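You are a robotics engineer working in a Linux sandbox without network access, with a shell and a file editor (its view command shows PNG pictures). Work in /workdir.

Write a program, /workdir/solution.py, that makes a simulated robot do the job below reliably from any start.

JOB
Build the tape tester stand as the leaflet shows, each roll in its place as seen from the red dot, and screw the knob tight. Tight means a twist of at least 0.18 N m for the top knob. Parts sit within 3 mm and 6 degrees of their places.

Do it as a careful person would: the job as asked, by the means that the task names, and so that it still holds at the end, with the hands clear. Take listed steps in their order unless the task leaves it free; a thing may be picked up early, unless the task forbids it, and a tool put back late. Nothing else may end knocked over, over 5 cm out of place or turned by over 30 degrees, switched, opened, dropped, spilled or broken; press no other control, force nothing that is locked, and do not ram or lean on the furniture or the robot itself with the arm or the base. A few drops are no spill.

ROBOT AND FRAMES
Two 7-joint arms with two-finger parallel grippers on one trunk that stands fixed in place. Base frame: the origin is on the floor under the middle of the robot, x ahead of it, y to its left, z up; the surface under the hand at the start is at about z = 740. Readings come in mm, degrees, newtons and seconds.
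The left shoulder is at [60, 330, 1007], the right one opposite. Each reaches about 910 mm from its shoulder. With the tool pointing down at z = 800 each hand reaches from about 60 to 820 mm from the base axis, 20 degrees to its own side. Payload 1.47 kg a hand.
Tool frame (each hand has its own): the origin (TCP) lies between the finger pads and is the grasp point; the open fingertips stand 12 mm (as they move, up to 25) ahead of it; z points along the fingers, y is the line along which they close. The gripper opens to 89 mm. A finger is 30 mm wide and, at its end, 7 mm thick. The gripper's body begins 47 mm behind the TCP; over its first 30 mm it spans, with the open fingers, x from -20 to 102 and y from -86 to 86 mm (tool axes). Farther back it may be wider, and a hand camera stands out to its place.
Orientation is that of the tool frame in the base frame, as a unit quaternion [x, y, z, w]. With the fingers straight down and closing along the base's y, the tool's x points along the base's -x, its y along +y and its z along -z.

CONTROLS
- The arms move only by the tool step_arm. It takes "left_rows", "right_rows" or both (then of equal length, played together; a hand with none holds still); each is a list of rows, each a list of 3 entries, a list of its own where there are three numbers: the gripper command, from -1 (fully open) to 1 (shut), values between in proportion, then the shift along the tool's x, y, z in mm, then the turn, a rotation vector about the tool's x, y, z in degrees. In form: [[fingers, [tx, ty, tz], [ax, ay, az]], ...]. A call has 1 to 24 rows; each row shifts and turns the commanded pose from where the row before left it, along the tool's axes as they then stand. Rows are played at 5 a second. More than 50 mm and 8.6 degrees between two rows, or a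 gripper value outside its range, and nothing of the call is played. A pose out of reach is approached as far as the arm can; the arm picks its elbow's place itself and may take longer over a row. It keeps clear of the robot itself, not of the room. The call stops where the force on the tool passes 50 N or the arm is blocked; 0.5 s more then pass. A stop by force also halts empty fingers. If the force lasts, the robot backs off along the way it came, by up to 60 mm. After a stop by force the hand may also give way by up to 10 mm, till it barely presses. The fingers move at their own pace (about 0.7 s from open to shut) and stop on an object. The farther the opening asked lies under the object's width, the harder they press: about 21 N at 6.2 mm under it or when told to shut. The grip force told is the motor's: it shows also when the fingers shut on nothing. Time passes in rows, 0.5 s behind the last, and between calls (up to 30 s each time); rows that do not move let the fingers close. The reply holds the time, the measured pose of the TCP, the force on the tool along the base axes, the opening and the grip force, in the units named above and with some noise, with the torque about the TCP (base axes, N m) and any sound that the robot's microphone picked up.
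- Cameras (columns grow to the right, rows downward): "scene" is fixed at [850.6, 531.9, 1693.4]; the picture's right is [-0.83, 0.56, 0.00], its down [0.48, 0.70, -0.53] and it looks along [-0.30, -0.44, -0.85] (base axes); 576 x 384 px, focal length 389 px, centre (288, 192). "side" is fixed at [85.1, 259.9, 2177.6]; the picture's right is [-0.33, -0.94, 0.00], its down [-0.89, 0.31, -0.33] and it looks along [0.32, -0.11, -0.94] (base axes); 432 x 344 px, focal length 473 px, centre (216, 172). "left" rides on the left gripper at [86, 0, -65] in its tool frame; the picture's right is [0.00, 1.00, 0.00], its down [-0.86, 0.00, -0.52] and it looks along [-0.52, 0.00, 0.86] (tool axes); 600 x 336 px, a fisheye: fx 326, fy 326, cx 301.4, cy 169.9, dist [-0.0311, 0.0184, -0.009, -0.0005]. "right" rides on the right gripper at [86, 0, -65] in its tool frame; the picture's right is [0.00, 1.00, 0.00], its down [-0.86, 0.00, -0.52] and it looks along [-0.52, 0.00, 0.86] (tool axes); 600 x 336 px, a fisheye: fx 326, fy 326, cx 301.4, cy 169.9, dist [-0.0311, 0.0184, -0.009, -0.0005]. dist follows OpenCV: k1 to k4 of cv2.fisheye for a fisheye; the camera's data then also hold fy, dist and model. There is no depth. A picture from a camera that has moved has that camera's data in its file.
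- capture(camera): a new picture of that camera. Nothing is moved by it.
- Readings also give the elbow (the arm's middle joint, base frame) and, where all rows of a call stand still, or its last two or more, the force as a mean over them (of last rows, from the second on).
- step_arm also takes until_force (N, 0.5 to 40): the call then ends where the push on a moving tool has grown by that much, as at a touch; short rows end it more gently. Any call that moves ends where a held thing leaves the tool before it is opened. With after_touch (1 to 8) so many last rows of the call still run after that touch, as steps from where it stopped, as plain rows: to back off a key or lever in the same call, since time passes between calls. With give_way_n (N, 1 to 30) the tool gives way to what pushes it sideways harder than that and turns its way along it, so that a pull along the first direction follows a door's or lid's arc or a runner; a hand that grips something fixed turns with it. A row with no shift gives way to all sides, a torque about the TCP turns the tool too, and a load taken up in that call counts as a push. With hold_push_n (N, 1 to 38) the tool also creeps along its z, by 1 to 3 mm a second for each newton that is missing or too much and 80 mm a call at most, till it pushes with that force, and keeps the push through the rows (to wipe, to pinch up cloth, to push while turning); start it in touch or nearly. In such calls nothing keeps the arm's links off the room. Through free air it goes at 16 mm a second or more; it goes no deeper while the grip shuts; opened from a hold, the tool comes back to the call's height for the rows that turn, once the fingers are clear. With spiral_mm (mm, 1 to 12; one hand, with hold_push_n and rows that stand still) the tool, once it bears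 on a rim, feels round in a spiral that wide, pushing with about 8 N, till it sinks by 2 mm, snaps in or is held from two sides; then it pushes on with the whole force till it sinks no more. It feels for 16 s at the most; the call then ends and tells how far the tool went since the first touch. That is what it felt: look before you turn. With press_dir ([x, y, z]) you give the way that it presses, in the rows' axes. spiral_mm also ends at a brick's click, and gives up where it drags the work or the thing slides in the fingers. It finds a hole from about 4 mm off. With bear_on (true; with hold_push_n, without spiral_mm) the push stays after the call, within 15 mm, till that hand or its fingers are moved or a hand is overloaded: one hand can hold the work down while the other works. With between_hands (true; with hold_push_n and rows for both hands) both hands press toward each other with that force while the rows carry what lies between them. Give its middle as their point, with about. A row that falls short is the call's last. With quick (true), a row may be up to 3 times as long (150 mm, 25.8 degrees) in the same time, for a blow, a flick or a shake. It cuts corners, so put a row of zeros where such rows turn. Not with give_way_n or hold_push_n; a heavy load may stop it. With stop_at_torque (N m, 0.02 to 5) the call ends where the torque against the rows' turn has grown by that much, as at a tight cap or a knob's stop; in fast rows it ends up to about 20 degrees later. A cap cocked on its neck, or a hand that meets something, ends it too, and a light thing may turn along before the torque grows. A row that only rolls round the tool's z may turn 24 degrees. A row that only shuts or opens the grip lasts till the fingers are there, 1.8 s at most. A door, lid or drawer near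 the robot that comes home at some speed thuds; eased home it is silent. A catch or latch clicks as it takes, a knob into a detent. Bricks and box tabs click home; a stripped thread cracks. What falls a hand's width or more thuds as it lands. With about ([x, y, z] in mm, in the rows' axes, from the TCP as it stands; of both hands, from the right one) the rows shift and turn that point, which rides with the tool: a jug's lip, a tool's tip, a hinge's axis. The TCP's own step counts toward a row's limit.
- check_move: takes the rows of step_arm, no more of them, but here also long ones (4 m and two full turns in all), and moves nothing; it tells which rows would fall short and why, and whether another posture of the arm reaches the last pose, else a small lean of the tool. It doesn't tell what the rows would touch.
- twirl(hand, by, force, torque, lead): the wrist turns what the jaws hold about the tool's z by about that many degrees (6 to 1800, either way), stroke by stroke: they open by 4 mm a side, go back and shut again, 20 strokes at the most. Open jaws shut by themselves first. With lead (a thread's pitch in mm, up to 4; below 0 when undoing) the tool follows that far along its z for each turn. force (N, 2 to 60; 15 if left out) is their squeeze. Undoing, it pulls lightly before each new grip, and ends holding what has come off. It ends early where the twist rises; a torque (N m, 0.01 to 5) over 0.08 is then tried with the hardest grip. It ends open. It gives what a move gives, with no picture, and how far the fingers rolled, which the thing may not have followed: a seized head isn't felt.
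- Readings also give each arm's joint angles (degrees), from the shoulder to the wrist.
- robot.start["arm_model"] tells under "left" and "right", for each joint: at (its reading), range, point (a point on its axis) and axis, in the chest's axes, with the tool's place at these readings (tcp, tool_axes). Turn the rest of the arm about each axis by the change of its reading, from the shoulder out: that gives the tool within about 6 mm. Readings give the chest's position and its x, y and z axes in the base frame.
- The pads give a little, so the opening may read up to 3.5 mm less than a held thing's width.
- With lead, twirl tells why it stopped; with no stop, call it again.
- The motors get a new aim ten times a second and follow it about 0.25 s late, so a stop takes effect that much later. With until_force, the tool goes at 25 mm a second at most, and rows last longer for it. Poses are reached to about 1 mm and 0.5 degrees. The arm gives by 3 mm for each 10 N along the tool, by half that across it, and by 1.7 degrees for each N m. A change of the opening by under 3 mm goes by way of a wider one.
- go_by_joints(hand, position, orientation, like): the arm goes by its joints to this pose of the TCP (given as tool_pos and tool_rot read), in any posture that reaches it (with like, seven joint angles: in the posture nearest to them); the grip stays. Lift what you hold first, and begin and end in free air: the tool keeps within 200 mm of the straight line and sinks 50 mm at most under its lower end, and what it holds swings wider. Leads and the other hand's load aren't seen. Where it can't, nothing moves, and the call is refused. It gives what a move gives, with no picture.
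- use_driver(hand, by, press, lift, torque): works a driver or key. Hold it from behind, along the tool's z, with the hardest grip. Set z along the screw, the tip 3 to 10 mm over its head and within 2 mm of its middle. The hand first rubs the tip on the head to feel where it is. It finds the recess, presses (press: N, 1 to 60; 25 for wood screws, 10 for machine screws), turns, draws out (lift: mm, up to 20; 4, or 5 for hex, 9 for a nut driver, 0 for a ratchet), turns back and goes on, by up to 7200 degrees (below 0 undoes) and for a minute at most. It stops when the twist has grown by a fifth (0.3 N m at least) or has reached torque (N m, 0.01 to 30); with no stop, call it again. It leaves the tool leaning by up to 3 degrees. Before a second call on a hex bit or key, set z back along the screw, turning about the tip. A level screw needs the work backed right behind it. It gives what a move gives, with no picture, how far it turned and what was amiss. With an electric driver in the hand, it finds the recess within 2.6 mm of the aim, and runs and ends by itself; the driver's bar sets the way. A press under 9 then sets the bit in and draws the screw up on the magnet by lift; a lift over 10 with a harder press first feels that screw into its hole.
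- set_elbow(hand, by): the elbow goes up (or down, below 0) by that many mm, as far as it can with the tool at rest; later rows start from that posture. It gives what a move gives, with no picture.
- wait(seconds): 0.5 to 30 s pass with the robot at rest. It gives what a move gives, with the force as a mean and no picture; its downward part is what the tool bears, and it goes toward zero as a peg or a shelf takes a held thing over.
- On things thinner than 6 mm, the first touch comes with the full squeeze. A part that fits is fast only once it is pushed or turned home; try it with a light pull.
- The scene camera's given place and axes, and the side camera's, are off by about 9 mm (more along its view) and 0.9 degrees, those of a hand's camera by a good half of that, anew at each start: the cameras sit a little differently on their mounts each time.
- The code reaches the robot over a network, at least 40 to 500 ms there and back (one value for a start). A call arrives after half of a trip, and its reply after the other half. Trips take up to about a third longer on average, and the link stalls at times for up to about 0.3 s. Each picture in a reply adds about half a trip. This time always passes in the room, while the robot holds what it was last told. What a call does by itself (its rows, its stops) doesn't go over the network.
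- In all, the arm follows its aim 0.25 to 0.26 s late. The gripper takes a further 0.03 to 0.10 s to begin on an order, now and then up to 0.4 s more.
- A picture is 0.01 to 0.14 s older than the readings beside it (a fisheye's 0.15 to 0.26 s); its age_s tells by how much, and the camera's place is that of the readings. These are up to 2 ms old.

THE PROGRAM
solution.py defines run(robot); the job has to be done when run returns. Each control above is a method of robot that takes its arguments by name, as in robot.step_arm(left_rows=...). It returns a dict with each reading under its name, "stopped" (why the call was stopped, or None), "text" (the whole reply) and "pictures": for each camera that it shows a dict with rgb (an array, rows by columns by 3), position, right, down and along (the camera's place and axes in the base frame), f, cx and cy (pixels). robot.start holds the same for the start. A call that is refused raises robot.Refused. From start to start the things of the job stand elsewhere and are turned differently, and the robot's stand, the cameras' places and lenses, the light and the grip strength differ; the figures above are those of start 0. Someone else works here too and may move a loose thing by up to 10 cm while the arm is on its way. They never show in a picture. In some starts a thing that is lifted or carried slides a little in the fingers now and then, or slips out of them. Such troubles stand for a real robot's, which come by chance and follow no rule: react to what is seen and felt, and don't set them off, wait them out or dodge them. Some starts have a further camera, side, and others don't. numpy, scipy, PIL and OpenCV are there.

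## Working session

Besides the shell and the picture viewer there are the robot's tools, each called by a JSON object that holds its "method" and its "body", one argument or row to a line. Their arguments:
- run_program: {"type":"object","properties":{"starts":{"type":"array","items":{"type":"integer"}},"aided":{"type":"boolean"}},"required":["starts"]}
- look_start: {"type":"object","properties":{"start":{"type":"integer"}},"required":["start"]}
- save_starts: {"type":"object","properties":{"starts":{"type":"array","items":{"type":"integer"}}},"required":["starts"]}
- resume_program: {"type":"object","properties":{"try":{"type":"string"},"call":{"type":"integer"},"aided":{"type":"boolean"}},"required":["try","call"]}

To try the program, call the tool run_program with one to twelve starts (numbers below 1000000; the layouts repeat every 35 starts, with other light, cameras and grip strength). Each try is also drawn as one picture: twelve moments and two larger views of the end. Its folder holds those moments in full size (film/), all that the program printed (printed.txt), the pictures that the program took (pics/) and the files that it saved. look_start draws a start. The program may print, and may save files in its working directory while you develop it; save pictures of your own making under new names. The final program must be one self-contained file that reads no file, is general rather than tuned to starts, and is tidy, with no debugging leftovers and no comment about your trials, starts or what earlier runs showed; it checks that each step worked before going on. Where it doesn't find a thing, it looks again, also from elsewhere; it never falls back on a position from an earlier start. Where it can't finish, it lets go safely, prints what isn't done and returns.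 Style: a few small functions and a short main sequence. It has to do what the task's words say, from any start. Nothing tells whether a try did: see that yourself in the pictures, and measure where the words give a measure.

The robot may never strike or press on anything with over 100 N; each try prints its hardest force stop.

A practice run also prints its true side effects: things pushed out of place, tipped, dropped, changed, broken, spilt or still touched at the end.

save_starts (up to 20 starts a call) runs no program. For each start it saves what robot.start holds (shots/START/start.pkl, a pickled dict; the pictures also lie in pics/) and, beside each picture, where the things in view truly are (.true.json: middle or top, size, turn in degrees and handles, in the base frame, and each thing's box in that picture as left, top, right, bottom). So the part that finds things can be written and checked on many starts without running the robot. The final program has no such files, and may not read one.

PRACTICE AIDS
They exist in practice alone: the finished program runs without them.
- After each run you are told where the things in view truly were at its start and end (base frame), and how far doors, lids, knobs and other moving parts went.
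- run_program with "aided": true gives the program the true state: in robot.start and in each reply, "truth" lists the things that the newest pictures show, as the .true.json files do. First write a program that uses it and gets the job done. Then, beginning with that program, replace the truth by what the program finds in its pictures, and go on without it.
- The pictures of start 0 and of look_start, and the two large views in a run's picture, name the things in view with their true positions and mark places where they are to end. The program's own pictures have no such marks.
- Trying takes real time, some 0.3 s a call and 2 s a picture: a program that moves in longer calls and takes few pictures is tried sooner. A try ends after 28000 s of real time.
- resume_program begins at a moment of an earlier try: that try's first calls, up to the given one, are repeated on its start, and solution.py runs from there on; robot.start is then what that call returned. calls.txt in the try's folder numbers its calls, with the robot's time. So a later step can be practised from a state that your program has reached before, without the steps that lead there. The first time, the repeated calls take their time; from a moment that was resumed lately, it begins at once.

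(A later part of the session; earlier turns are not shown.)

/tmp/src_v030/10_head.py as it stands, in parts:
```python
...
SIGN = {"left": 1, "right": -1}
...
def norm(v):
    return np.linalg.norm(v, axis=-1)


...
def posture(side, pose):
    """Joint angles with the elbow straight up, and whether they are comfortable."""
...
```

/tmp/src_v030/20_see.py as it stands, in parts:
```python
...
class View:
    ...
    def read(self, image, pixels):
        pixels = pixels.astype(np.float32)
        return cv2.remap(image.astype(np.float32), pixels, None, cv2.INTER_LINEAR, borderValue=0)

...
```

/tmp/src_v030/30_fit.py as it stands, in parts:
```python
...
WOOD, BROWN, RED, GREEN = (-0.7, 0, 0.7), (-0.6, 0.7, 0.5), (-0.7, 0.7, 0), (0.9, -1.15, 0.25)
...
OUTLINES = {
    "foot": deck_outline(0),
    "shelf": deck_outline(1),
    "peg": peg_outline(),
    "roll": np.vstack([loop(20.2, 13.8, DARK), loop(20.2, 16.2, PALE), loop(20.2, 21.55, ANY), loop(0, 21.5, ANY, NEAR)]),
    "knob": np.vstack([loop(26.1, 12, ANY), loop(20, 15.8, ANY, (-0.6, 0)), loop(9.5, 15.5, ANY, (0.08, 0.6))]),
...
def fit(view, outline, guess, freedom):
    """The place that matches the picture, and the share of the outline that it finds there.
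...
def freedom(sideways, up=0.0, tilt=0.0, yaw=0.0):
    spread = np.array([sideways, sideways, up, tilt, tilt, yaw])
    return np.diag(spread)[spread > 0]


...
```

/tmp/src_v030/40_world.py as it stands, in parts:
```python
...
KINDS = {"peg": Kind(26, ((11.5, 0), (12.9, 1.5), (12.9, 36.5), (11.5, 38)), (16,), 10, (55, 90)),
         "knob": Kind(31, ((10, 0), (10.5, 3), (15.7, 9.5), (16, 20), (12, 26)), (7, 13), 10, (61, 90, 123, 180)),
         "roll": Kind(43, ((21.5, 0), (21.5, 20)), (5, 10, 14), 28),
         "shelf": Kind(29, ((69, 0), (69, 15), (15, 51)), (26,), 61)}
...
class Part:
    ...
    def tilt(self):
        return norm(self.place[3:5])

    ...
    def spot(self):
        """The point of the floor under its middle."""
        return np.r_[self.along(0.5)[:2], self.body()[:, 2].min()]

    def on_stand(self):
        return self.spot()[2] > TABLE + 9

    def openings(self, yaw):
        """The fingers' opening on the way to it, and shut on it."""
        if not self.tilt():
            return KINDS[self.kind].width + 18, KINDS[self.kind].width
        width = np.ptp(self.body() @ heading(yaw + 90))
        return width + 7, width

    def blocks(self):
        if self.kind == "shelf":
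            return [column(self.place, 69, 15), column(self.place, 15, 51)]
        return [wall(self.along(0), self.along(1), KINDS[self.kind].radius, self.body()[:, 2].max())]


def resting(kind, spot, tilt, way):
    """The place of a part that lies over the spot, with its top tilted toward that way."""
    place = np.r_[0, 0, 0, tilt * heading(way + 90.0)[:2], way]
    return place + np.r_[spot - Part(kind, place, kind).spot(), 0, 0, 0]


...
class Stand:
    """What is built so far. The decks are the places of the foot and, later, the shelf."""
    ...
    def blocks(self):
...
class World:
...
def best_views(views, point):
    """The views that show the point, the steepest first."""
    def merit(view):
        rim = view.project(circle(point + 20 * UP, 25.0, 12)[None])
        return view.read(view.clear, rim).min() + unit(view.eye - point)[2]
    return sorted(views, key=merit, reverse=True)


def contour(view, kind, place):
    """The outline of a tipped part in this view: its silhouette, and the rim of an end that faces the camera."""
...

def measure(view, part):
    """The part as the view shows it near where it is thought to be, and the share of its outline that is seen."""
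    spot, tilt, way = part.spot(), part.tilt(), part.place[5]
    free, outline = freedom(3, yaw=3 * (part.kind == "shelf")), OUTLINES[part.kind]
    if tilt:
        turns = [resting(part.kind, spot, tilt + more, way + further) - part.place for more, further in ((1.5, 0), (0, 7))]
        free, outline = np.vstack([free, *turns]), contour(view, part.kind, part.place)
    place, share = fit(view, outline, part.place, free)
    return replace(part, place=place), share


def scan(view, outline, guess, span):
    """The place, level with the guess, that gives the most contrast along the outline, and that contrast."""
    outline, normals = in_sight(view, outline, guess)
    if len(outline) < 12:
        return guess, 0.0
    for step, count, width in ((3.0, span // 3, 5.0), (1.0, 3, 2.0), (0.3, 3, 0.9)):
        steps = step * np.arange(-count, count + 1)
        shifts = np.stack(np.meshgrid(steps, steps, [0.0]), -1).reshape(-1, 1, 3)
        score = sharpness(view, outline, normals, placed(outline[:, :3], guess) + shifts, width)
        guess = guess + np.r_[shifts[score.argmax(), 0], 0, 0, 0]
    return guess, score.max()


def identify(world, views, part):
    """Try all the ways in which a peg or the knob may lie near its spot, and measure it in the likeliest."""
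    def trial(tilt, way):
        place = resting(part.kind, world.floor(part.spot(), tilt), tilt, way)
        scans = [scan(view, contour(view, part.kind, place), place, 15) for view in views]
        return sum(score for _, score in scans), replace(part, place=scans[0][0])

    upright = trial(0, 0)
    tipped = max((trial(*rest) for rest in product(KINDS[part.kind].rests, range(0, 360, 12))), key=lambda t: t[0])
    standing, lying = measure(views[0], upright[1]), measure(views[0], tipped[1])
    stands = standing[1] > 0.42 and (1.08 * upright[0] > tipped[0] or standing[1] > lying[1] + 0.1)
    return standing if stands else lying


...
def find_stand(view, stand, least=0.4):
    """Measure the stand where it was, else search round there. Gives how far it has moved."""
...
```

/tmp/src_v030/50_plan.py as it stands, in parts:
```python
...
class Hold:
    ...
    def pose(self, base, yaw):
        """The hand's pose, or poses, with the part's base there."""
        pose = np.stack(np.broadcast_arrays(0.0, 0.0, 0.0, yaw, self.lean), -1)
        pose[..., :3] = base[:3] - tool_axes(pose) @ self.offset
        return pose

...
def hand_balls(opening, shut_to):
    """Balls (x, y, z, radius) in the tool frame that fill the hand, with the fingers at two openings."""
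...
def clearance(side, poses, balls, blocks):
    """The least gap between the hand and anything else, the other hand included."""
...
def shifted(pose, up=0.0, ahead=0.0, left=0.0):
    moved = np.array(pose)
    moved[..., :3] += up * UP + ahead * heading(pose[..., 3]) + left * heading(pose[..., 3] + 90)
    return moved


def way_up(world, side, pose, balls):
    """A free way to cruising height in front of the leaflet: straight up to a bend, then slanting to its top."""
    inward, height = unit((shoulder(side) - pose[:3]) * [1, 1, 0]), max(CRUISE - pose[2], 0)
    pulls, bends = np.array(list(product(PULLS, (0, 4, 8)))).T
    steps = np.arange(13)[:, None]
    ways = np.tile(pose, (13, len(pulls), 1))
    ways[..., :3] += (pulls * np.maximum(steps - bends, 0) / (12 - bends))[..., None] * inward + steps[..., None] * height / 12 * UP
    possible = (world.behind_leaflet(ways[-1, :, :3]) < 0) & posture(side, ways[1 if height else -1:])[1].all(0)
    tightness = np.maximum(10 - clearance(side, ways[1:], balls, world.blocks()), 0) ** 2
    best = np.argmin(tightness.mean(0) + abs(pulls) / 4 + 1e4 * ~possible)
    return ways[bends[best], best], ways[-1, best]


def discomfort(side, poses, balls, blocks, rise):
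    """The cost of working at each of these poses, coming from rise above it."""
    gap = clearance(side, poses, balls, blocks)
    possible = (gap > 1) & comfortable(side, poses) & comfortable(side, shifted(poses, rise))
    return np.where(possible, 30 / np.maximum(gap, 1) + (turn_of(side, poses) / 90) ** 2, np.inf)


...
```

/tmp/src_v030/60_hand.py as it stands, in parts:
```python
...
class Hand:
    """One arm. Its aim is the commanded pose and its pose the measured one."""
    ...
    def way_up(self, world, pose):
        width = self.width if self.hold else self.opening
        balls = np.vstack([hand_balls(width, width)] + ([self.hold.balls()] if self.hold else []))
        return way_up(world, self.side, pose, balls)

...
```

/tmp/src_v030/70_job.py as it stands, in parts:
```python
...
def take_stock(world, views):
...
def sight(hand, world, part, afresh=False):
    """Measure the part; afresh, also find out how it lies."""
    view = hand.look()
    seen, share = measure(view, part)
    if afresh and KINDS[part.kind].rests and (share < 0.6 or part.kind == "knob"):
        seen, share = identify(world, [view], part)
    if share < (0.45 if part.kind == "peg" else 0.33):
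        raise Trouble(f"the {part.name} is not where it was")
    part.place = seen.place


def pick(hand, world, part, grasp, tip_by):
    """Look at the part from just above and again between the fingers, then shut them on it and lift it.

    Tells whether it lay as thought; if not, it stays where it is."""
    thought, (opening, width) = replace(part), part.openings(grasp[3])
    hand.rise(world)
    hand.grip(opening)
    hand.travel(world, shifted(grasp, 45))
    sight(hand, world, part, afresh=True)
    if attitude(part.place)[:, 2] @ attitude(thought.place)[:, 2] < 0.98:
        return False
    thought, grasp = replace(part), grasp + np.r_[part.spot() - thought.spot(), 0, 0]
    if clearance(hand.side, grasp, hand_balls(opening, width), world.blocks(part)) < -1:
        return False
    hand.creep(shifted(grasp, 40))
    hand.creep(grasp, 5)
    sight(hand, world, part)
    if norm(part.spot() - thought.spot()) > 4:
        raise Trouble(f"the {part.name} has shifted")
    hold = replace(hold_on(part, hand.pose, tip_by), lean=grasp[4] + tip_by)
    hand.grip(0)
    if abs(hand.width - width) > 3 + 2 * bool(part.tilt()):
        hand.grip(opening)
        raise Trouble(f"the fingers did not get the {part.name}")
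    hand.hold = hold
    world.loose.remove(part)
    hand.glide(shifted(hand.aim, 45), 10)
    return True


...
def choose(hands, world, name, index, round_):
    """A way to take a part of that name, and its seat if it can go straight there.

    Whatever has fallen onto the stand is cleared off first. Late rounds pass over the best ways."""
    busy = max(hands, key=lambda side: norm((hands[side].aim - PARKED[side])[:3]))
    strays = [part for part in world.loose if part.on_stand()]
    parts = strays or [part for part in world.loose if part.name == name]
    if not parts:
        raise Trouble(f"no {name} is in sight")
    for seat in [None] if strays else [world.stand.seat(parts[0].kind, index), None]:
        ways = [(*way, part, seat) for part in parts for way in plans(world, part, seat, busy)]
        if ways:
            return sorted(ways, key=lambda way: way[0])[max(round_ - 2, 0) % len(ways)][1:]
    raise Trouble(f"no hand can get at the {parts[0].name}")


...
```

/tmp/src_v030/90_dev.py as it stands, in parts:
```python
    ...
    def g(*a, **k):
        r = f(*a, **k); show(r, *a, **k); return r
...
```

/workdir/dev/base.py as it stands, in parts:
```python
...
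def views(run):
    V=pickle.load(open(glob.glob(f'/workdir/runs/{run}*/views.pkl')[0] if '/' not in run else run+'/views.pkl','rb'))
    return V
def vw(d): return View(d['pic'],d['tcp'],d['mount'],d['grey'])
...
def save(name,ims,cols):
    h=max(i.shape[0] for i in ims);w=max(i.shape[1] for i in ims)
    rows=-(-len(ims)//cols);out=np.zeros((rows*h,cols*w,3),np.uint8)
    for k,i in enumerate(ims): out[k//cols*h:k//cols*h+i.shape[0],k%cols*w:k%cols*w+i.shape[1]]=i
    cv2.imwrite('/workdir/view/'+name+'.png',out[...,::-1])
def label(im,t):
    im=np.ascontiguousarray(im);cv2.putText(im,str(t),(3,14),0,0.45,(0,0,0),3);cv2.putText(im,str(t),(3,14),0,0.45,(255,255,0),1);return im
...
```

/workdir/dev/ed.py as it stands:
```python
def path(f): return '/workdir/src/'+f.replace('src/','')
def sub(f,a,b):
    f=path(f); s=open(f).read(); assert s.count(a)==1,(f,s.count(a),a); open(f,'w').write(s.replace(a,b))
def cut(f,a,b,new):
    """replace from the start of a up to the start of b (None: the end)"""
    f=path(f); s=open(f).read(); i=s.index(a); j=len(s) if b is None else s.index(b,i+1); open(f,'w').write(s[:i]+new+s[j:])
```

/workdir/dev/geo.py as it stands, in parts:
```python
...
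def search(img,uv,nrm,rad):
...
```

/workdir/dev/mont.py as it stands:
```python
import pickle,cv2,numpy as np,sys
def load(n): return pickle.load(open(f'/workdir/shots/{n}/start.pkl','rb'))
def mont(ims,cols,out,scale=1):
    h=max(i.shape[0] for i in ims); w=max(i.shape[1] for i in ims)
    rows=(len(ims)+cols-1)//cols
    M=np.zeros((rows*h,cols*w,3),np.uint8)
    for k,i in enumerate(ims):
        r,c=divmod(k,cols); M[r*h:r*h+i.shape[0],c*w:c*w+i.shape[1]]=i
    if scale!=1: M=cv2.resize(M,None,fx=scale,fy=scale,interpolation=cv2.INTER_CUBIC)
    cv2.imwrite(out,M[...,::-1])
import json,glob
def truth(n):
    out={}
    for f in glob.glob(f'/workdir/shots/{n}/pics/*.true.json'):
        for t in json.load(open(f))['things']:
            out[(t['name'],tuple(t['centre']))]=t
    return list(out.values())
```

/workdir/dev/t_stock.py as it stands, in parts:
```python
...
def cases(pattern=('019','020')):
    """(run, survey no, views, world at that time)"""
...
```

View /workdir/view/a.png

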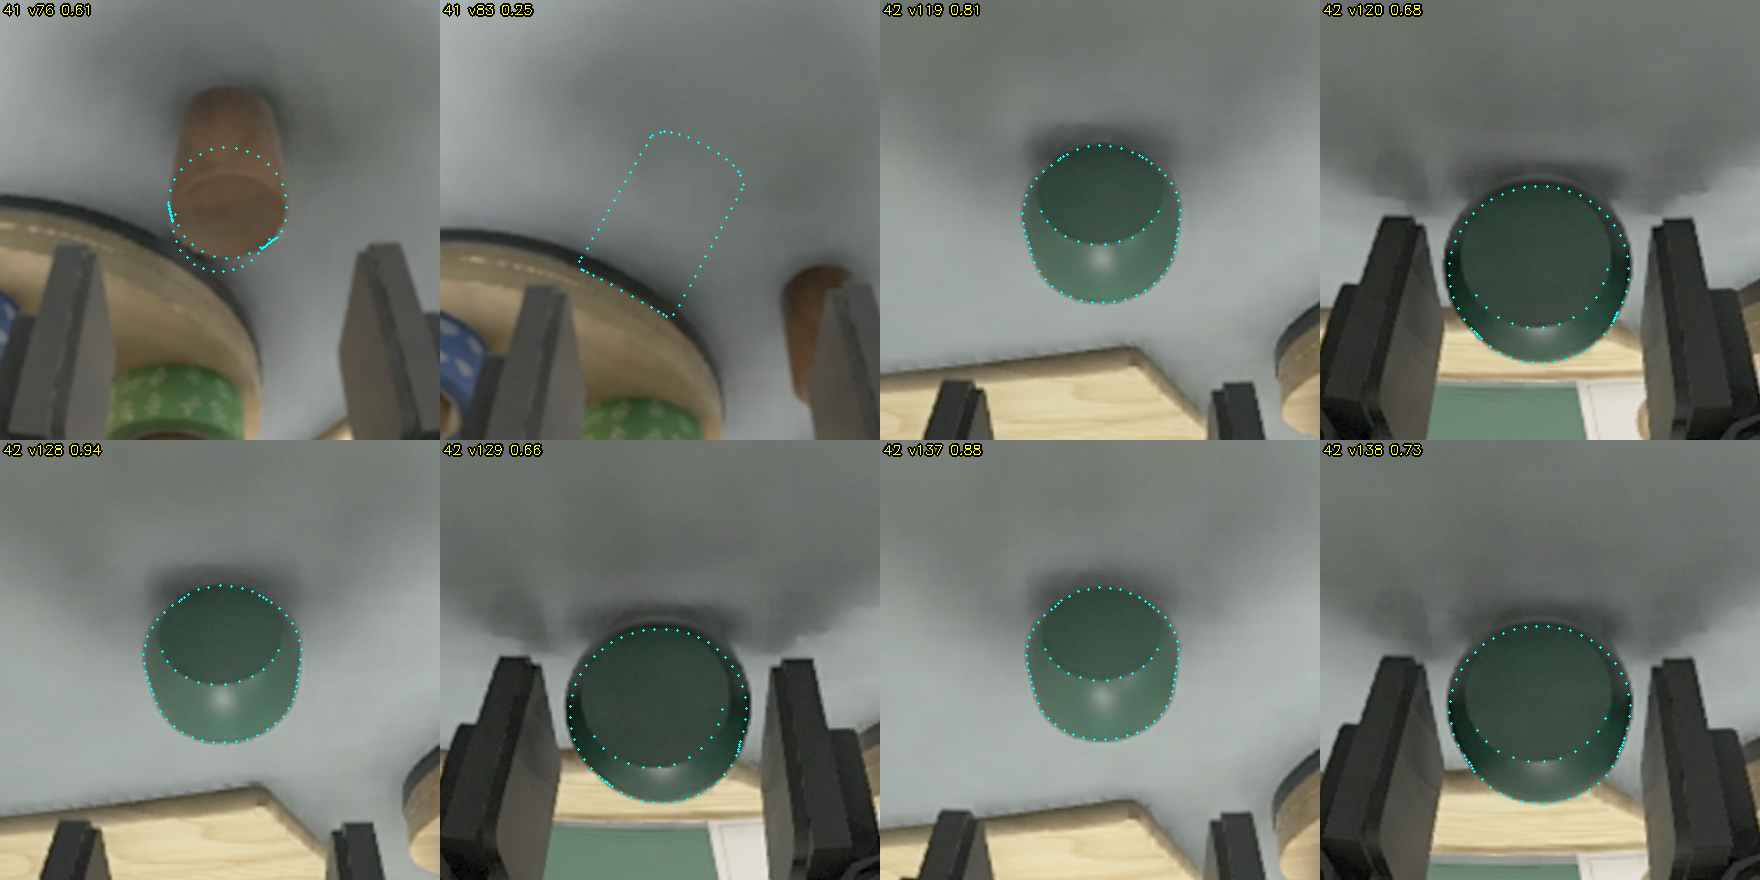

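```bash
cd /workdir; cat > dev/t_sight.py <<'E'
exec(open('/workdir/dev/base.py').read())
import os
from multiprocessing import Pool
def collect():
    C=[]
    for run in sorted(glob.glob('/workdir/runs/02[0-9]*')+glob.glob('/workdir/runs/03*')):
        if not os.path.exists(run+'/views.pkl'): continue
        V=views(run)
        for i,d in enumerate(V[:-1]):
            f=[f for f in d['fits'] if f['who']=='sight']; g=[f for f in V[i+1]['fits'] if f['who']=='sight']
            if not f: continue
            f=f[0]; n=len(f['outline']); col=f['outline'][0,6:9]
            kind='peg' if np.allclose(col,BROWN) else 'knob' if np.allclose(col,GREEN) or n==len(OUTLINES['knob']) else None
            hover=not any(x['who']=='sight' for x in V[i-1]['fits']) or abs(V[i-1]['pose'][2]-d['pose'][2]-45)>6
            if kind and hover:
                nxt=g[0] if g and abs(d['pose'][2]-V[i+1]['pose'][2]-45)<6 else None
                C.append(dict(run=run[-11:],i=i,d={k:d[k] for k in('pic','tcp','mount','grey','pose')},kind=kind,guess=f['guess'],share=f['share'],true=None if nxt is None else nxt['place'],next=nxt and {k:V[i+1][k] for k in('pic','tcp','mount','grey','pose')}))
    return C
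if __name__=='__main__':
    C=collect(); pickle.dump(C,open('/tmp/sights.pkl','wb')); print(len(C))
    for k in('peg','knob'):
        for tip in (0,1):
            s=np.array([c['share'] for c in C if c['kind']==k and c['true'] is not None and (norm(c['true'][3:5])>0)==tip]); print(k,tip,len(s),np.sort(s)[:12])
    print([(c['run'],c['i'],c['kind'],round(c['share'],2)) for c in C if c['true'] is None])
E
python dev/t_sight.py
```

```text
410
peg 0 284 [0.56 0.57 0.59 0.59 0.59 0.6  0.61 0.61 0.61 0.62 0.63 0.63]
peg 1 7 [0.73 0.82 0.91 0.93 0.96 1.   1.  ]
knob 0 57 [0.35 0.5  0.51 0.52 0.54 0.55 0.55 0.56 0.56 0.57 0.57 0.57]
knob 1 12 [0.76 0.8  0.81 0.82 0.83 0.85 0.86 0.86 0.88 0.88 0.89 0.93]
[('020_start12', 115, 'knob', np.float64(0.28)), ('020_start12', 122, 'knob', np.float64(0.32)), ('020_start12', 135, 'knob', np.float64(0.3)), ('021_start19', 78, 'peg', np.float64(0.26)), ('021_start19', 85, 'peg', np.float64(0.3)), ('021_start19', 114, 'peg', np.float64(0.37)), ('021_start19', 121, 'peg', np.float64(0.22)), ('021_start19', 134, 'peg', np.float64(0.37)), ('021_start21', 12, 'peg', np.float64(0.25)), ('021_start21', 43, 'peg', np.float64(0.42)), ('021_start21', 50, 'peg', np.float64(0.32)), ('021_start21', 57, 'peg', np.float64(0.41)), ('021_start21', 64, 'peg', np.float64(0.41)), ('021_start21', 71, 'peg', np.float64(0.32)), ('021_start21', 78, 'peg', np.float64(0.33)), ('021_start22', 26, 'peg', np.float64(0.0)), ('021_start25', 19, 'peg', np.float64(0.0)), ('021_start29', 39, 'peg', np.float64(0.44)), ('021_start29', 97, 'peg', np.float64(0.38)), ('021_start29', 110, 'peg', np.float64(0.35)), ('021_start29', 117, 'peg', np.float64(0.38)), ('025_start12', 12, 'knob', np.float64(0.35)), ('025_start12', 21, 'knob', np.float64(0.35)), ('025_start12', 29, 'knob',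 np.float64(0.33)), ('025_start12', 43, 'knob', np.float64(0.33)), ('025_start12', 45, 'knob', np.float64(0.42)), ('025_start12', 53, 'knob', np.float64(0.3)), ('026_start12', 6, 'knob', np.float64(0.37)), ('026_start12', 9, 'knob', np.float64(0.26)), ('027_start12', 6, 'knob', np.float64(0.37)), ('027_start12', 9, 'knob', np.float64(0.36)), ('027_start12', 12, 'knob', np.float64(0.13)), ('027_start12', 15, 'knob', np.float64(0.45)), ('028_start18', 62, 'peg', np.float64(0.0)), ('028_start19', 118, 'knob', np.float64(0.36)), ('028_start20', 26, 'peg', np.float64(0.56)), ('028_start20', 38, 'peg', np.float64(0.0)), ('028_start21', 22, 'peg', np.float64(0.0)), ('028_start29', 27, 'peg', np.float64(0.37)), ('030_start33', 12, 'peg', np.float64(0.11)), ('030_start34', 21, 'peg', np.float64(0.11)), ('030_start36', 69, 'peg', np.float64(0.19)), ('030_start39', 101, 'peg', np.float64(0.23)), ('030_start41', 76, 'peg', np.float64(0.43)), ('030_start41', 83, 'peg', np.float64(0.15)), ('030_start42', 115, 'knob', np.float64(0.53)), ('030_start42', 118, 'knob', np.float64(0.44)), ('030_start42', 127, 'knob', np.float64(0.4)), ('030_start42', 136, 'knob', np.float64(0.45)), ('030_start43', 31, 'peg', np.float64(0.0))]
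```

```bash
cd /workdir; cat > /tmp/d.py <<'E'
exec(open('/workdir/dev/base.py').read())
from multiprocessing import Pool
C=pickle.load(open('/tmp/sights.pkl','rb'))
class W:
    def __init__(s,z): s.z=z
    def floor(s,p,t=0): return np.r_[p[:2],s.z]
def go(c):
    v=vw(c['d']); part=Part(c['kind'],c['guess'],c['kind']); z=part.spot()[2]; z=min((740,744,764,849),key=lambda h:abs(h-z)); world=W(z)
    def trial(tilt, way):
        place = resting(part.kind, world.floor(part.spot(), tilt), tilt, way)
        p,s = scan(v, contour(v, part.kind, place), place, 15)
        return s, replace(part, place=p)
    up_=trial(0,0); tp=max((trial(*r) for r in product(KINDS[part.kind].rests, range(0,360,12))),key=lambda t:t[0])
    a=measure(v,up_[1]); b=fit(v,contour(v,part.kind,up_[1].place),up_[1].place,freedom(3)); t=measure(v,tp[1])
    err=[norm((p-c['true'])[:2]) if c['true'] is not None and not norm(c['true'][3:5]) else np.nan for p in (a[0].place,b[0])]
    return c['run'],c['i'],c['kind'],None if c['true'] is None else round(norm(c['true'][3:5])),np.array([c['share'],up_[0],tp[0],a[1],b[1],t[1],t[0].tilt(),*err])
sel=[c for k,c in enumerate(C) if c['true'] is None or c['kind']=='knob' or c['share']<0.72 or norm(c['true'][3:5]) or k%6==0]
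with Pool(2) as P: R=P.map(go,sel)
pickle.dump(R,open('/tmp/R.pkl','wb'))
print('first up tip | top sil tipped tilt | errs')
for k in('peg','knob'):
    X=np.array([r[4] for r in R if r[2]==k and r[3]==0]); print(k,'upright',len(X))
    for q in (0,5,50,95,100): print('  ',q,np.percentile(np.c_[X,X[:,1]/X[:,2],X[:,4]-X[:,5]],q,axis=0))
    for r in R:
        if r[2]==k and r[3]!=0: print(*r)
E
OMP_NUM_THREADS=1 timeout 570 python /tmp/d.py
```

```text
first up tip | top sil tipped tilt | errs
peg upright 91
   0 [ 0.56  0.07  0.08  0.46  0.37  0.24 48.2   0.03  0.03  0.8   0.03]
   5 [ 0.6   0.1   0.08  0.59  0.48  0.27 51.53  0.09  0.12  1.    0.1 ]
   50 [ 0.7   0.17  0.1   0.73  0.66  0.31 55.08  0.3   0.38  1.47  0.33]
   95 [ 1.    0.26  0.13  1.    0.96  0.46 90.56  0.7   1.22  2.57  0.65]
   100 [ 1.    0.29  0.14  1.    1.    0.53 94.42  3.33  2.81  2.73  0.72]
021_start19 78 peg None [ 0.26  0.1   0.22  0.11  0.39  0.84 87.87   nan   nan]
021_start19 85 peg None [ 0.3   0.18  0.3   0.27  0.45  1.   89.23   nan   nan]
021_start19 114 peg None [ 0.37  0.18  0.3   0.27  0.39  1.   89.25   nan   nan]
021_start19 121 peg None [ 0.22  0.09  0.19  0.15  0.3   0.79 88.03   nan   nan]
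021_start19 134 peg None [ 0.37  0.17  0.3   0.23  0.4   1.   89.32   nan   nan]
021_start21 12 peg None [ 0.25  0.02  0.06  0.07  0.04  0.16 56.01   nan   nan]
021_start21 43 peg None [ 0.42  0.13  0.27  0.31  0.35  1.   89.21   nan   nan]
021_start21 50 peg None [ 0.32  0.11  0.27  0.26  0.27  1.   88.9    nan   nan]
021_start21 57 peg None [ 0.41  0.12  0.27  0.25  0.32  1.   89.17   nan   nan]
021_start21 64 peg None [ 0.41  0.09  0.27  0.27  0.19  1.   89.27   nan   nan]
021_start21 71 peg None [ 0.32  0.09  0.27  0.35  0.24  1.   88.85   nan   nan]
021_start21 78 peg None [ 0.33  0.12  0.22  0.27  0.25  1.   84.8    nan   nan]
021_start22 26 peg None [ 0.    0.02  0.06  0.    0.    0.19 56.14   nan   nan]
021_start25 19 peg None [ 0.    0.01  0.06  0.    0.    0.19 54.53   nan   nan]
021_start29 39 peg None [ 0.44  0.09  0.18  0.44  0.25  0.8  89.34   nan   nan]
021_start29 97 peg None [ 0.38  0.09  0.19  0.44  0.21  0.77 89.32   nan   nan]
021_start29 110 peg None [ 0.35  0.09  0.18  0.41  0.22  0.84 81.75   nan   nan]
021_start29 117 peg None [ 0.38  0.09  0.18  0.41  0.26  0.84 80.8    nan   nan]
022_start20 6 peg 81 [ 0.73  0.1   0.14  0.29  0.39  0.62 92.61   nan   nan]
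023_start29 6 peg 91 [ 1.    0.13  0.26  0.27  0.35  0.98 88.4    nan   nan]
028_start18 62 peg None [ 0.    0.01  0.06  0.    0.    0.21 57.02   nan   nan]
028_start20 26 peg None [ 0.56  0.11  0.12  0.56  0.48  0.38 90.09   nan   nan]
028_start20 38 peg None [ 0.    0.01  0.06  0.    0.    0.22 56.22   nan   nan]
028_start21 22 peg None [ 0.    0.01  0.05  0.    0.    0.19 55.14   nan   nan]
028_start29 27 peg None [ 0.37  0.09  0.23  0.23  0.25  0.96 86.33   nan   nan]
029_start29 6 peg 88 [ 0.96  0.13  0.22  0.21  0.34  0.96 86.04   nan   nan]
029_start29 17 peg 89 [ 0.93  0.12  0.18  0.3   0.24  0.95 90.13   nan   nan]
030_start33 12 peg None [ 0.11  0.02  0.03  0.07  0.1   0.09 54.58   nan   nan]
030_start34 21 peg None [ 0.11  0.01  0.06  0.07  0.04  0.32 54.34   nan   nan]
030_start36 69 peg None [ 0.19  0.03  0.05  0.07  0.1   0.16 56.15   nan   nan]
030_start39 21 peg 90 [ 0.91  0.11  0.23  0.21  0.3   0.91 89.87   nan   nan]
030_start39 91 peg 93 [ 0.82  0.11  0.22  0.21  0.35  0.84 88.     nan   nan]
030_start39 101 peg None [ 0.23  0.13  0.31  0.38  0.36  1.   89.57   nan   nan]
030_start39 102 peg 91 [ 1.    0.13  0.29  0.25  0.34  0.99 90.45   nan   nan]
030_start41 76 peg None [ 0.43  0.11  0.1   0.32  0.59  0.61 46.11   nan   nan]
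030_start41 83 peg None [ 0.15  0.02  0.04  0.25  0.12  0.25 49.72   nan   nan]
030_start43 31 peg None [ 0.    0.02  0.06  0.    0.03  0.24 55.64   nan   nan]
knob upright 57
   0 [ 0.35  0.05  0.06  0.32  0.31  0.43 59.7   0.09  0.03  0.7  -0.39]
   5 [ 0.52  0.07  0.06  0.51  0.56  0.51 61.08  0.11  0.09  0.96 -0.02]
   50 [ 0.64  0.09  0.08  0.64  0.72  0.64 90.43  0.44  0.33  1.06  0.08]
   95 [ 0.81  0.11  0.1   0.8   0.84  0.77 94.01  1.08  0.85  1.52  0.22]
   100 [  0.86   0.15   0.12   0.85   0.88   0.8  184.78   1.27   1.9    1.72   0.3 ]
020_start12 115 knob None [ 0.28  0.05  0.07  0.37  0.28  0.66 62.41   nan   nan]
020_start12 122 knob None [ 0.32  0.05  0.07  0.35  0.31  0.7  63.26   nan   nan]
020_start12 135 knob None [ 0.3   0.05  0.07  0.32  0.31  0.64 61.83   nan   nan]
025_start12 12 knob None [ 0.35  0.05  0.07  0.35  0.31  0.43 91.21   nan   nan]
025_start12 21 knob None [ 0.35  0.05  0.07  0.35  0.33  0.55 63.06   nan   nan]
025_start12 29 knob None [ 0.33  0.05  0.07  0.35  0.31  0.66 63.6    nan   nan]
025_start12 43 knob None [ 0.33  0.05  0.07  0.36  0.32  0.67 62.46   nan   nan]
025_start12 45 knob None [ 0.42  0.04  0.06  0.4   0.26  0.5  61.26   nan   nan]
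025_start12 53 knob None [ 0.3   0.05  0.07  0.33  0.29  0.66 62.84   nan   nan]
026_start12 6 knob None [ 0.37  0.05  0.07  0.37  0.31  0.58 63.19   nan   nan]
026_start12 7 knob 58 [ 0.82  0.09  0.11  0.28  0.51  0.89 58.24   nan   nan]
026_start12 9 knob None [ 0.26  0.05  0.09  0.36  0.22  0.77 60.87   nan   nan]
026_start12 10 knob 60 [ 0.81  0.12  0.13  0.32  0.48  0.82 61.17   nan   nan]
027_start12 6 knob None [ 0.37  0.06  0.07  0.37  0.34  0.61 62.77   nan   nan]
027_start12 7 knob 58 [ 0.86  0.09  0.11  0.31  0.5   0.82 61.67   nan   nan]
027_start12 9 knob None [ 0.36  0.05  0.08  0.4   0.19  0.75 61.2    nan   nan]
027_start12 10 knob 60 [ 0.89  0.13  0.14  0.36  0.46  0.87 61.47   nan   nan]
027_start12 12 knob None [  0.13   0.1    0.12   0.44   0.54   0.59 179.71    nan    nan]
027_start12 13 knob 182 [  0.85   0.16   0.19   0.64   0.62   0.85 181.49    nan    nan]
027_start12 15 knob None [ 0.45  0.06  0.1   0.47  0.34  0.68 92.33   nan   nan]
027_start12 16 knob 100 [ 0.86  0.08  0.11  0.32  0.37  0.88 96.38   nan   nan]
028_start19 116 knob 180 [  0.88   0.13   0.16   0.58   0.72   0.86 179.93    nan    nan]
028_start19 118 knob None [ 0.36  0.05  0.1   0.42  0.32  0.57 92.57   nan   nan]
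028_start19 119 knob 101 [ 0.8   0.08  0.11  0.32  0.42  0.77 96.85   nan   nan]
030_start42 115 knob None [  0.53   0.08   0.13   0.62   0.55   0.64 175.99    nan    nan]
030_start42 116 knob 181 [  0.83   0.17   0.21   0.6    0.78   0.84 180.51    nan    nan]
030_start42 118 knob None [ 0.44  0.07  0.12  0.45  0.51  0.83 93.13   nan   nan]
030_start42 119 knob 92 [ 0.76  0.1   0.14  0.51  0.47  0.81 91.12   nan   nan]
030_start42 127 knob None [ 0.4   0.06  0.12  0.38  0.44  0.84 92.4    nan   nan]
030_start42 128 knob 93 [ 0.93  0.1   0.15  0.54  0.51  0.94 91.16   nan   nan]
030_start42 136 knob None [ 0.45  0.07  0.11  0.44  0.44  0.78 92.52   nan   nan]
030_start42 137 knob 92 [ 0.88  0.11  0.15  0.51  0.5   0.88 90.46   nan   nan]
```

```bash
cd /workdir; python - <<'E'
import pickle,numpy as np
R=pickle.load(open('/tmp/R.pkl','rb'))
for k in('peg','knob'):
    m=lambda x:x[1]*max(x[3],x[4])/(x[2]*x[5])
    print(k,'upright',sorted((round(m(r[4]),2),r[0][-9:],r[1]) for r in R if r[2]==k and r[3]==0)[:6])
    print(k,'other',sorted(((round(m(r[4]),2),r[0][-9:],r[1]) for r in R if r[2]==k and r[3]!=0 and max(r[4][3:6])>0.45),reverse=True)[:6])
E
cat dev/t_stock.py /tmp/f.py
```

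```text
peg upright [(np.float64(1.08), '0_start33', 80), (np.float64(1.38), '8_start31', 78), (np.float64(1.51), '0_start43', 73), (np.float64(1.56), '8_start21', 79), (np.float64(1.85), '0_start40', 83), (np.float64(1.91), '8_start14', 22)]
peg other [(np.float64(1.34), '8_start20', 26), (np.float64(1.07), '0_start41', 76), (np.float64(0.45), '2_start20', 6), (np.float64(0.29), '1_start29', 97), (np.float64(0.29), '1_start29', 39), (np.float64(0.26), '1_start19', 85)]
knob upright [(np.float64(0.32), '0_start12', 142), (np.float64(0.63), '6_start12', 12), (np.float64(0.98), '0_start35', 107), (np.float64(0.99), '0_start33', 105), (np.float64(1.02), '0_start39', 129), (np.float64(1.02), '8_start19', 108)]
knob other [(np.float64(0.75), '7_start12', 12), (np.float64(0.73), '0_start42', 116), (np.float64(0.68), '8_start19', 116), (np.float64(0.62), '7_start12', 13), (np.float64(0.6), '5_start12', 45), (np.float64(0.58), '0_start42', 115)]
exec(open('/workdir/dev/base.py').read())
def cases(pattern=('019','020')):
    """(run, survey no, views, world at that time)"""
    for run in sorted(r for p in pattern for r in glob.glob(f'/workdir/runs/{p}_*')):
        S=surveys(run); st=pickle.load(open(run+'/states.pkl','rb')); calls=sorted(st)
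        for k,s in enumerate(S):
            c=s[0]['call']; before=[x for x in calls if x<c]
            T=pickle.loads(st[before[-1] if before else calls[0]])
            if not before and k+1<len(S) and S[k+1][0]['call']<calls[0]: first_failed=True
            w=World(**T['world'],stand=Stand(**T['stand']),loose=[Part(**p) for p in T['loose']])
            yield run.split('/')[-1],k,s,w
if __name__=='__main__':
    for run,k,s,w in cases():
        if k: continue
        vs=[vw(d) for d in s]; like=likeness(vs,CELLS)
        sure,lf,back=find_leaflet(CELLS,like['edge'])
        ft=(like['foot']*(CELLS[...,0]<lf[0])); 
        def at(kind,p): return like[kind][norm((CELLS-p[:3])[...,:2])<6].max()
        print(run,f"leaf {sure:.2f} foot {ft.max():.2f} shelfasfoot {at('foot',[p for p in w.loose if p.kind=='shelf'][0].place):.2f}",
              {kind:np.round(sorted(at(kind,p.place) for p in w.loose if p.kind==kind)[:2],2).tolist() for kind in KINDS},len(w.loose))
exec(open('/workdir/dev/t_stock.py').read().split("if __name__")[0])
from multiprocessing import Pool
_id=identify; LOG=[]
def identify(v,p):
    r=_id(v,p); LOG.append((p.kind,p.spot().round().astype(int).tolist(),round(r[0].tilt()),round(r[0].place[5]),round(r[1],2))); return r
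def one(c):
    run,k,s,w=c; LOG.clear(); vs=[vw(d) for d in s]; t=time.time()
    if k: 
        try: find_stand(best_views(vs,w.stand.decks[-1][:3])[0],w.stand)
        except Trouble: return f"{run} {k} no stand"
    sus=suspects_on(w.stand,vs)
    take_stock(w,vs)
    names=[p.name for p in w.loose]; miss=[n for n in set(w.wanted) if names.count(n)<w.wanted.count(n)]
    return f"{run.replace('start','')} {k} {time.time()-t:.0f}s trays {len(w.trays)} miss {miss} deck {[(p.kind[0],*p.place[:2].round().astype(int).tolist()) for p in sus] or ''} tipped {[(p.name,p.spot().round().astype(int).tolist(),round(p.tilt()),round(p.place[5])) for p in w.loose if p.tilt() or p.on_stand()] or ''} id {LOG or ''}"
if __name__=='__main__':
  with Pool(2) as p:
    for r in p.imap(one,[c for c in cases(sys.argv[1:]) if c[1]<5]): print(r,flush=True)
```

```bash
cd /workdir; python - <<'E'
exec(open('dev/ed.py').read())
cut('40_world.py','def measure(view, part):','def scan(','''def measure(view, part, whole=False):
    """The part as the view shows it near where it is thought to be, and the share of its outline that is seen.

    An upright part is measured by its top, unless its whole silhouette is asked for."""
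    spot, tilt, way = part.spot(), part.tilt(), part.place[5]
    free = freedom(3, yaw=3 * (part.kind == "shelf"))
    if tilt:
        turns = [resting(part.kind, spot, tilt + more, way + further) - part.place for more, further in ((1.5, 0), (0, 7))]
        free = np.vstack([free, *turns])
    outline = contour(view, part.kind, part.place) if tilt or whole else OUTLINES[part.kind]
    place, share = fit(view, outline, part.place, free)
    return replace(part, place=place), share


''')
sub('40_world.py','''    standing, lying = measure(views[0], upright[1]), measure(views[0], tipped[1])
    stands = standing[1] > 0.42 and (1.08 * upright[0] > tipped[0] or standing[1] > lying[1] + 0.1)
    return standing if stands else lying
''','''    standing = max((measure(views[0], upright[1], whole) for whole in (False, True)), key=lambda pair: pair[1])
    lying = measure(views[0], tipped[1])
    return standing if 1.16 * upright[0] * standing[1] > tipped[0] * lying[1] else lying
''')
sub('70_job.py','''        seen, share = identify(world, [view], part)
''','''        seen, share = identify(world, [view], part)
    elif part.kind == "peg" and share < 0.45:
        seen, share = measure(view, part, whole=True)
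''')
sub('70_job.py','if norm(part.spot() - thought.spot()) > 4:','if norm(part.spot() - thought.spot()) > 4 + 3 * bool(part.tilt()):')
sub('50_plan.py','''    """A free way to cruising height in front of the leaflet: straight up to a bend, then slanting to its top."""''','''    """The freest way to cruising height in front of the leaflet, straight up and then slanting: its bend, top and least gap."""''')
sub('50_plan.py','''    tightness = np.maximum(10 - clearance(side, ways[1:], balls, world.blocks()), 0) ** 2
    best = np.argmin(tightness.mean(0) + abs(pulls) / 4 + 1e4 * ~possible)
    return ways[bends[best], best], ways[-1, best]
''','''    gaps = clearance(side, ways[1:], balls, world.blocks())
    best = np.argmin((np.maximum(10 - gaps, 0) ** 2).mean(0) + abs(pulls) / 4 + 1e4 * ~possible)
    return ways[bends[best], best], ways[-1, best], gaps[:, best].min()
''')
sub('60_hand.py','return way_up(world, self.side, pose, balls)','return way_up(world, self.side, pose, balls)[:2]')
E
cat > /tmp/e.py <<'E'
exec(open('/workdir/dev/base.py').read())
from multiprocessing import Pool
def go(f):
    out=[]
    for call,b in sorted(pickle.load(open(f,'rb')).items()):
        S=pickle.loads(b); w=World(**S["world"], stand=Stand(**S["stand"]), loose=[Part(**p) for p in S["loose"]])
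        hs={}
        for s in SIGN: hs[s]=Hand.__new__(Hand); vars(hs[s]).update(S['hands'][s])
        if S['step'][0]=='peg' and S['step'][1]<2 or len(w.wanted)>10: continue
        try: side,pose,tip,part,seat=choose(hs,w,*S['step'],0)
        except Trouble: continue
        op=part.openings(pose[3])[0]
        b,t,g=way_up(w,side,shifted(pose,45),hand_balls(op,op))
        out.append((round(g,1),f[-18:-11],call,S['step'][0],side[0],pose.round(),bool(posture(side,t)[1]),round(norm((t-pose)[:2]))))
    return out
with Pool(2) as P: R=sum(P.map(go,sorted(glob.glob('/workdir/runs/030*/states.pkl')+glob.glob('/workdir/runs/028*/states.pkl'))),[])
print(len(R))
for r in sorted(R,key=lambda r:r[0])[:14]: print(*r)
print([r for r in R if not r[6]])
E
OMP_NUM_THREADS=1 timeout 570 python /tmp/e.py
```

```text
189
1.2 start41 422 peg r [695. -37. 774.  27.  -3.] True 60
5.4 _start3 475 purple l [ 580. -271.  773.  270.   43.] True 0
5.7 start38 478 purple l [ 580. -271.  773.  270.   43.] True 0
7.9 start34 436 peg l [864. 313. 785. 320.  43.] True 90
8.2 start12 503 teal l [ 548. -213.  782.  240.   35.] True 30
8.6 start20 521 teal l [ 559. -162.  775.   30.   12.] True 30
9.3 start41 410 peg r [705. -31. 781.  30.   0.] True 60
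9.8 start41 452 peg r [705. -31. 781.  30.   0.] True 60
10.9 start40 507 purple l [ 357. -147.  773.  260.   25.] True 0
11.1 start42 463 orange r [ 830. -322.  773.   30.   25.] True 60
11.4 start41 384 peg l [895. 228. 785. 330.  43.] True 90
13.3 start22 484 peg l [912. 327. 782. 330.  57.] True 90
13.8 start22 457 peg r [593. 126. 785. 320.  25.] True 30
13.8 start35 572 knob r [650.  67. 772.  40.   0.] True 60
[]
```

```bash
cd /workdir; python - <<'E'
exec(open('dev/ed.py').read())
sub('70_job.py','''        if ways:
            return sorted(ways, key=lambda way: way[0])[max(round_ - 2, 0) % len(ways)][1:]
''','''        ways = sorted(ways, key=lambda way: way[0])[:20]
        ways.sort(key=lambda way: way[0] + tightness(world, way[1], way[2], way[4]))
        if ways:
            return ways[max(round_ - 2, 0) % len(ways)][1:]
''')
sub('50_plan.py','''def discomfort(''','''def tightness(world, side, grasp, part):
    """The cost of a narrow way down to the part."""
    opening = part.openings(grasp[3])[0]
    return 10 * max(6 - way_up(world, side, shifted(grasp, 45), hand_balls(opening, opening))[2], 0)


def discomfort(''')
E
cat > /tmp/f.py <<'E'
exec(open('/workdir/dev/t_stock.py').read().split("if __name__")[0])
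from multiprocessing import Pool
def one(c):
    run,k,s,w=c; vs=[vw(d) for d in s]
    if k: 
        try: find_stand(best_views(vs,w.stand.decks[-1][:3])[0],w.stand)
        except Trouble: return f"{run} {k} no stand"
    take_stock(w,vs)
    names=[p.name for p in w.loose]; miss=[n for n in set(w.wanted) if names.count(n)<w.wanted.count(n)]
    t=[(p.name,*p.spot().round().astype(int).tolist(),round(p.tilt()),round(p.place[5])) for p in w.loose if p.tilt() or p.on_stand()]
    return (miss or t) and f"{run.replace('start','')} {k} miss {miss} {t}"
if __name__=='__main__':
  with Pool(2) as p:
    n=0
    for r in p.imap(one,[c for c in cases(sys.argv[1:]) if c[1] and c[1]<5]):
        n+=1
        if r: print(r,flush=True)
    print(n)
E
OMP_NUM_THREADS=1 timeout 570 python /tmp/f.py 028 030 021
```

```text
021_19 4 miss [] [('peg', 515, 287, 740, 91, 131)]
021_20 1 miss [] [('peg', 585, -47, 762, 87, 153)]
021_20 2 miss [] [('peg', 585, -46, 761, 86, 153)]
021_20 3 miss [] [('peg', 585, -45, 764, 91, 164)]
021_20 4 miss [] [('peg', 584, -46, 763, 90, 331)]
021_start28 1 no stand
021_start28 2 no stand
021_start28 3 no stand
021_start28 4 no stand
021_29 3 miss [] [('peg', 402, 252, 739, 88, 255)]
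028_19 1 miss [] [('peg', 477, -11, 755, 0, 0)]
028_19 2 miss [] [('knob', 833, -133, 740, 179, 164)]
028_29 1 miss [] [('peg', 451, 21, 763, 88, 315)]
028_29 2 miss [] [('peg', 455, 25, 764, 54, 116)]
028_29 3 miss [] [('peg', 452, 20, 764, 58, 310)]
028_29 4 miss [] [('peg', 451, 23, 762, 89, 314)]
028_31 1 miss [] [('peg', 525, -14, 755, 0, 0)]
030_39 1 miss [] [('peg', 554, 17, 764, 90, 158)]
030_39 2 miss [] [('peg', 748, 374, 740, 90, 36)]
61
```

```bash
cd /workdir; cat > dev/ends.py <<'E'
exec(open('/workdir/dev/base.py').read())
import json,os,re
ims=[]
for run in sorted(glob.glob(f'/workdir/runs/{sys.argv[1]}_*'),key=lambda r:int(r.split('start')[1])):
    ps=sorted(p for p in glob.glob(run+'/pics/*.png') if 'left' in p or 'right' in p)
    f=cv2.imread(sorted(glob.glob(run+'/film/*.png'))[-1])[...,::-1]
    hand=cv2.imread(ps[-1])[...,::-1] if ps else np.zeros((336,600,3),np.uint8)
    h=300; a=cv2.resize(f,(int(f.shape[1]*h/f.shape[0]),h),interpolation=cv2.INTER_AREA); b=cv2.resize(hand[:,150:450],(268,h))
    ims.append(label(np.hstack([a,b]),run.split('_')[-1]))
    if os.path.exists(run+'/log.txt'):
        L=open(run+'/log.txt').read().split('\n')
        print(run[-7:],[('fired' if 'torque grew' in l else 'ran')+re.search(r"torque': ([\d.]+)",l)[1] for l in L if 'stop_at_torque' in l][-3:],[l.split('[')[1].split()[2] for l in L if 'wind_back' in l][-1:])
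save('a',ims,3)
E
python dev/ends.py 030; ls runs/030_start42/pics | tail -3; python -c "
import cv2;print(cv2.imread('/workdir/runs/030_start42/film.png').shape, cv2.imread('/workdir/runs/030_start35/film/11_1326s.png').shape)"
```

```text
start32 ['fired0.15', 'fired0.24', 'fired0.32'] ['885.9']
start33 ['fired0.15', 'fired0.24', 'ran0.32'] ['885.8']
start34 ['fired0.15', 'fired0.24', 'fired0.32'] ['885.2']
start35 ['fired0.15', 'fired0.24', 'ran0.32'] ['885.3']
start36 ['fired0.15', 'fired0.24', 'ran0.32'] ['885.8']
start37 ['fired0.15', 'fired0.24', 'fired0.32'] ['885.']
start38 ['fired0.15', 'fired0.24', 'fired0.32'] ['885.8']
start39 ['fired0.15', 'fired0.24', 'ran0.32'] ['885.3']
start40 ['fired0.15', 'fired0.24', 'fired0.32'] ['885.5']
start41 ['fired0.15', 'fired0.24', 'ran0.32'] ['885.3']
start42 ['fired0.15', 'fired0.24', 'fired0.32'] ['885.2']
start43 ['fired0.15', 'fired0.24', 'ran0.32'] ['885.4']
909_left.png
916_left.json
916_left.png
(1000, 1280, 3) (400, 640, 3)
```

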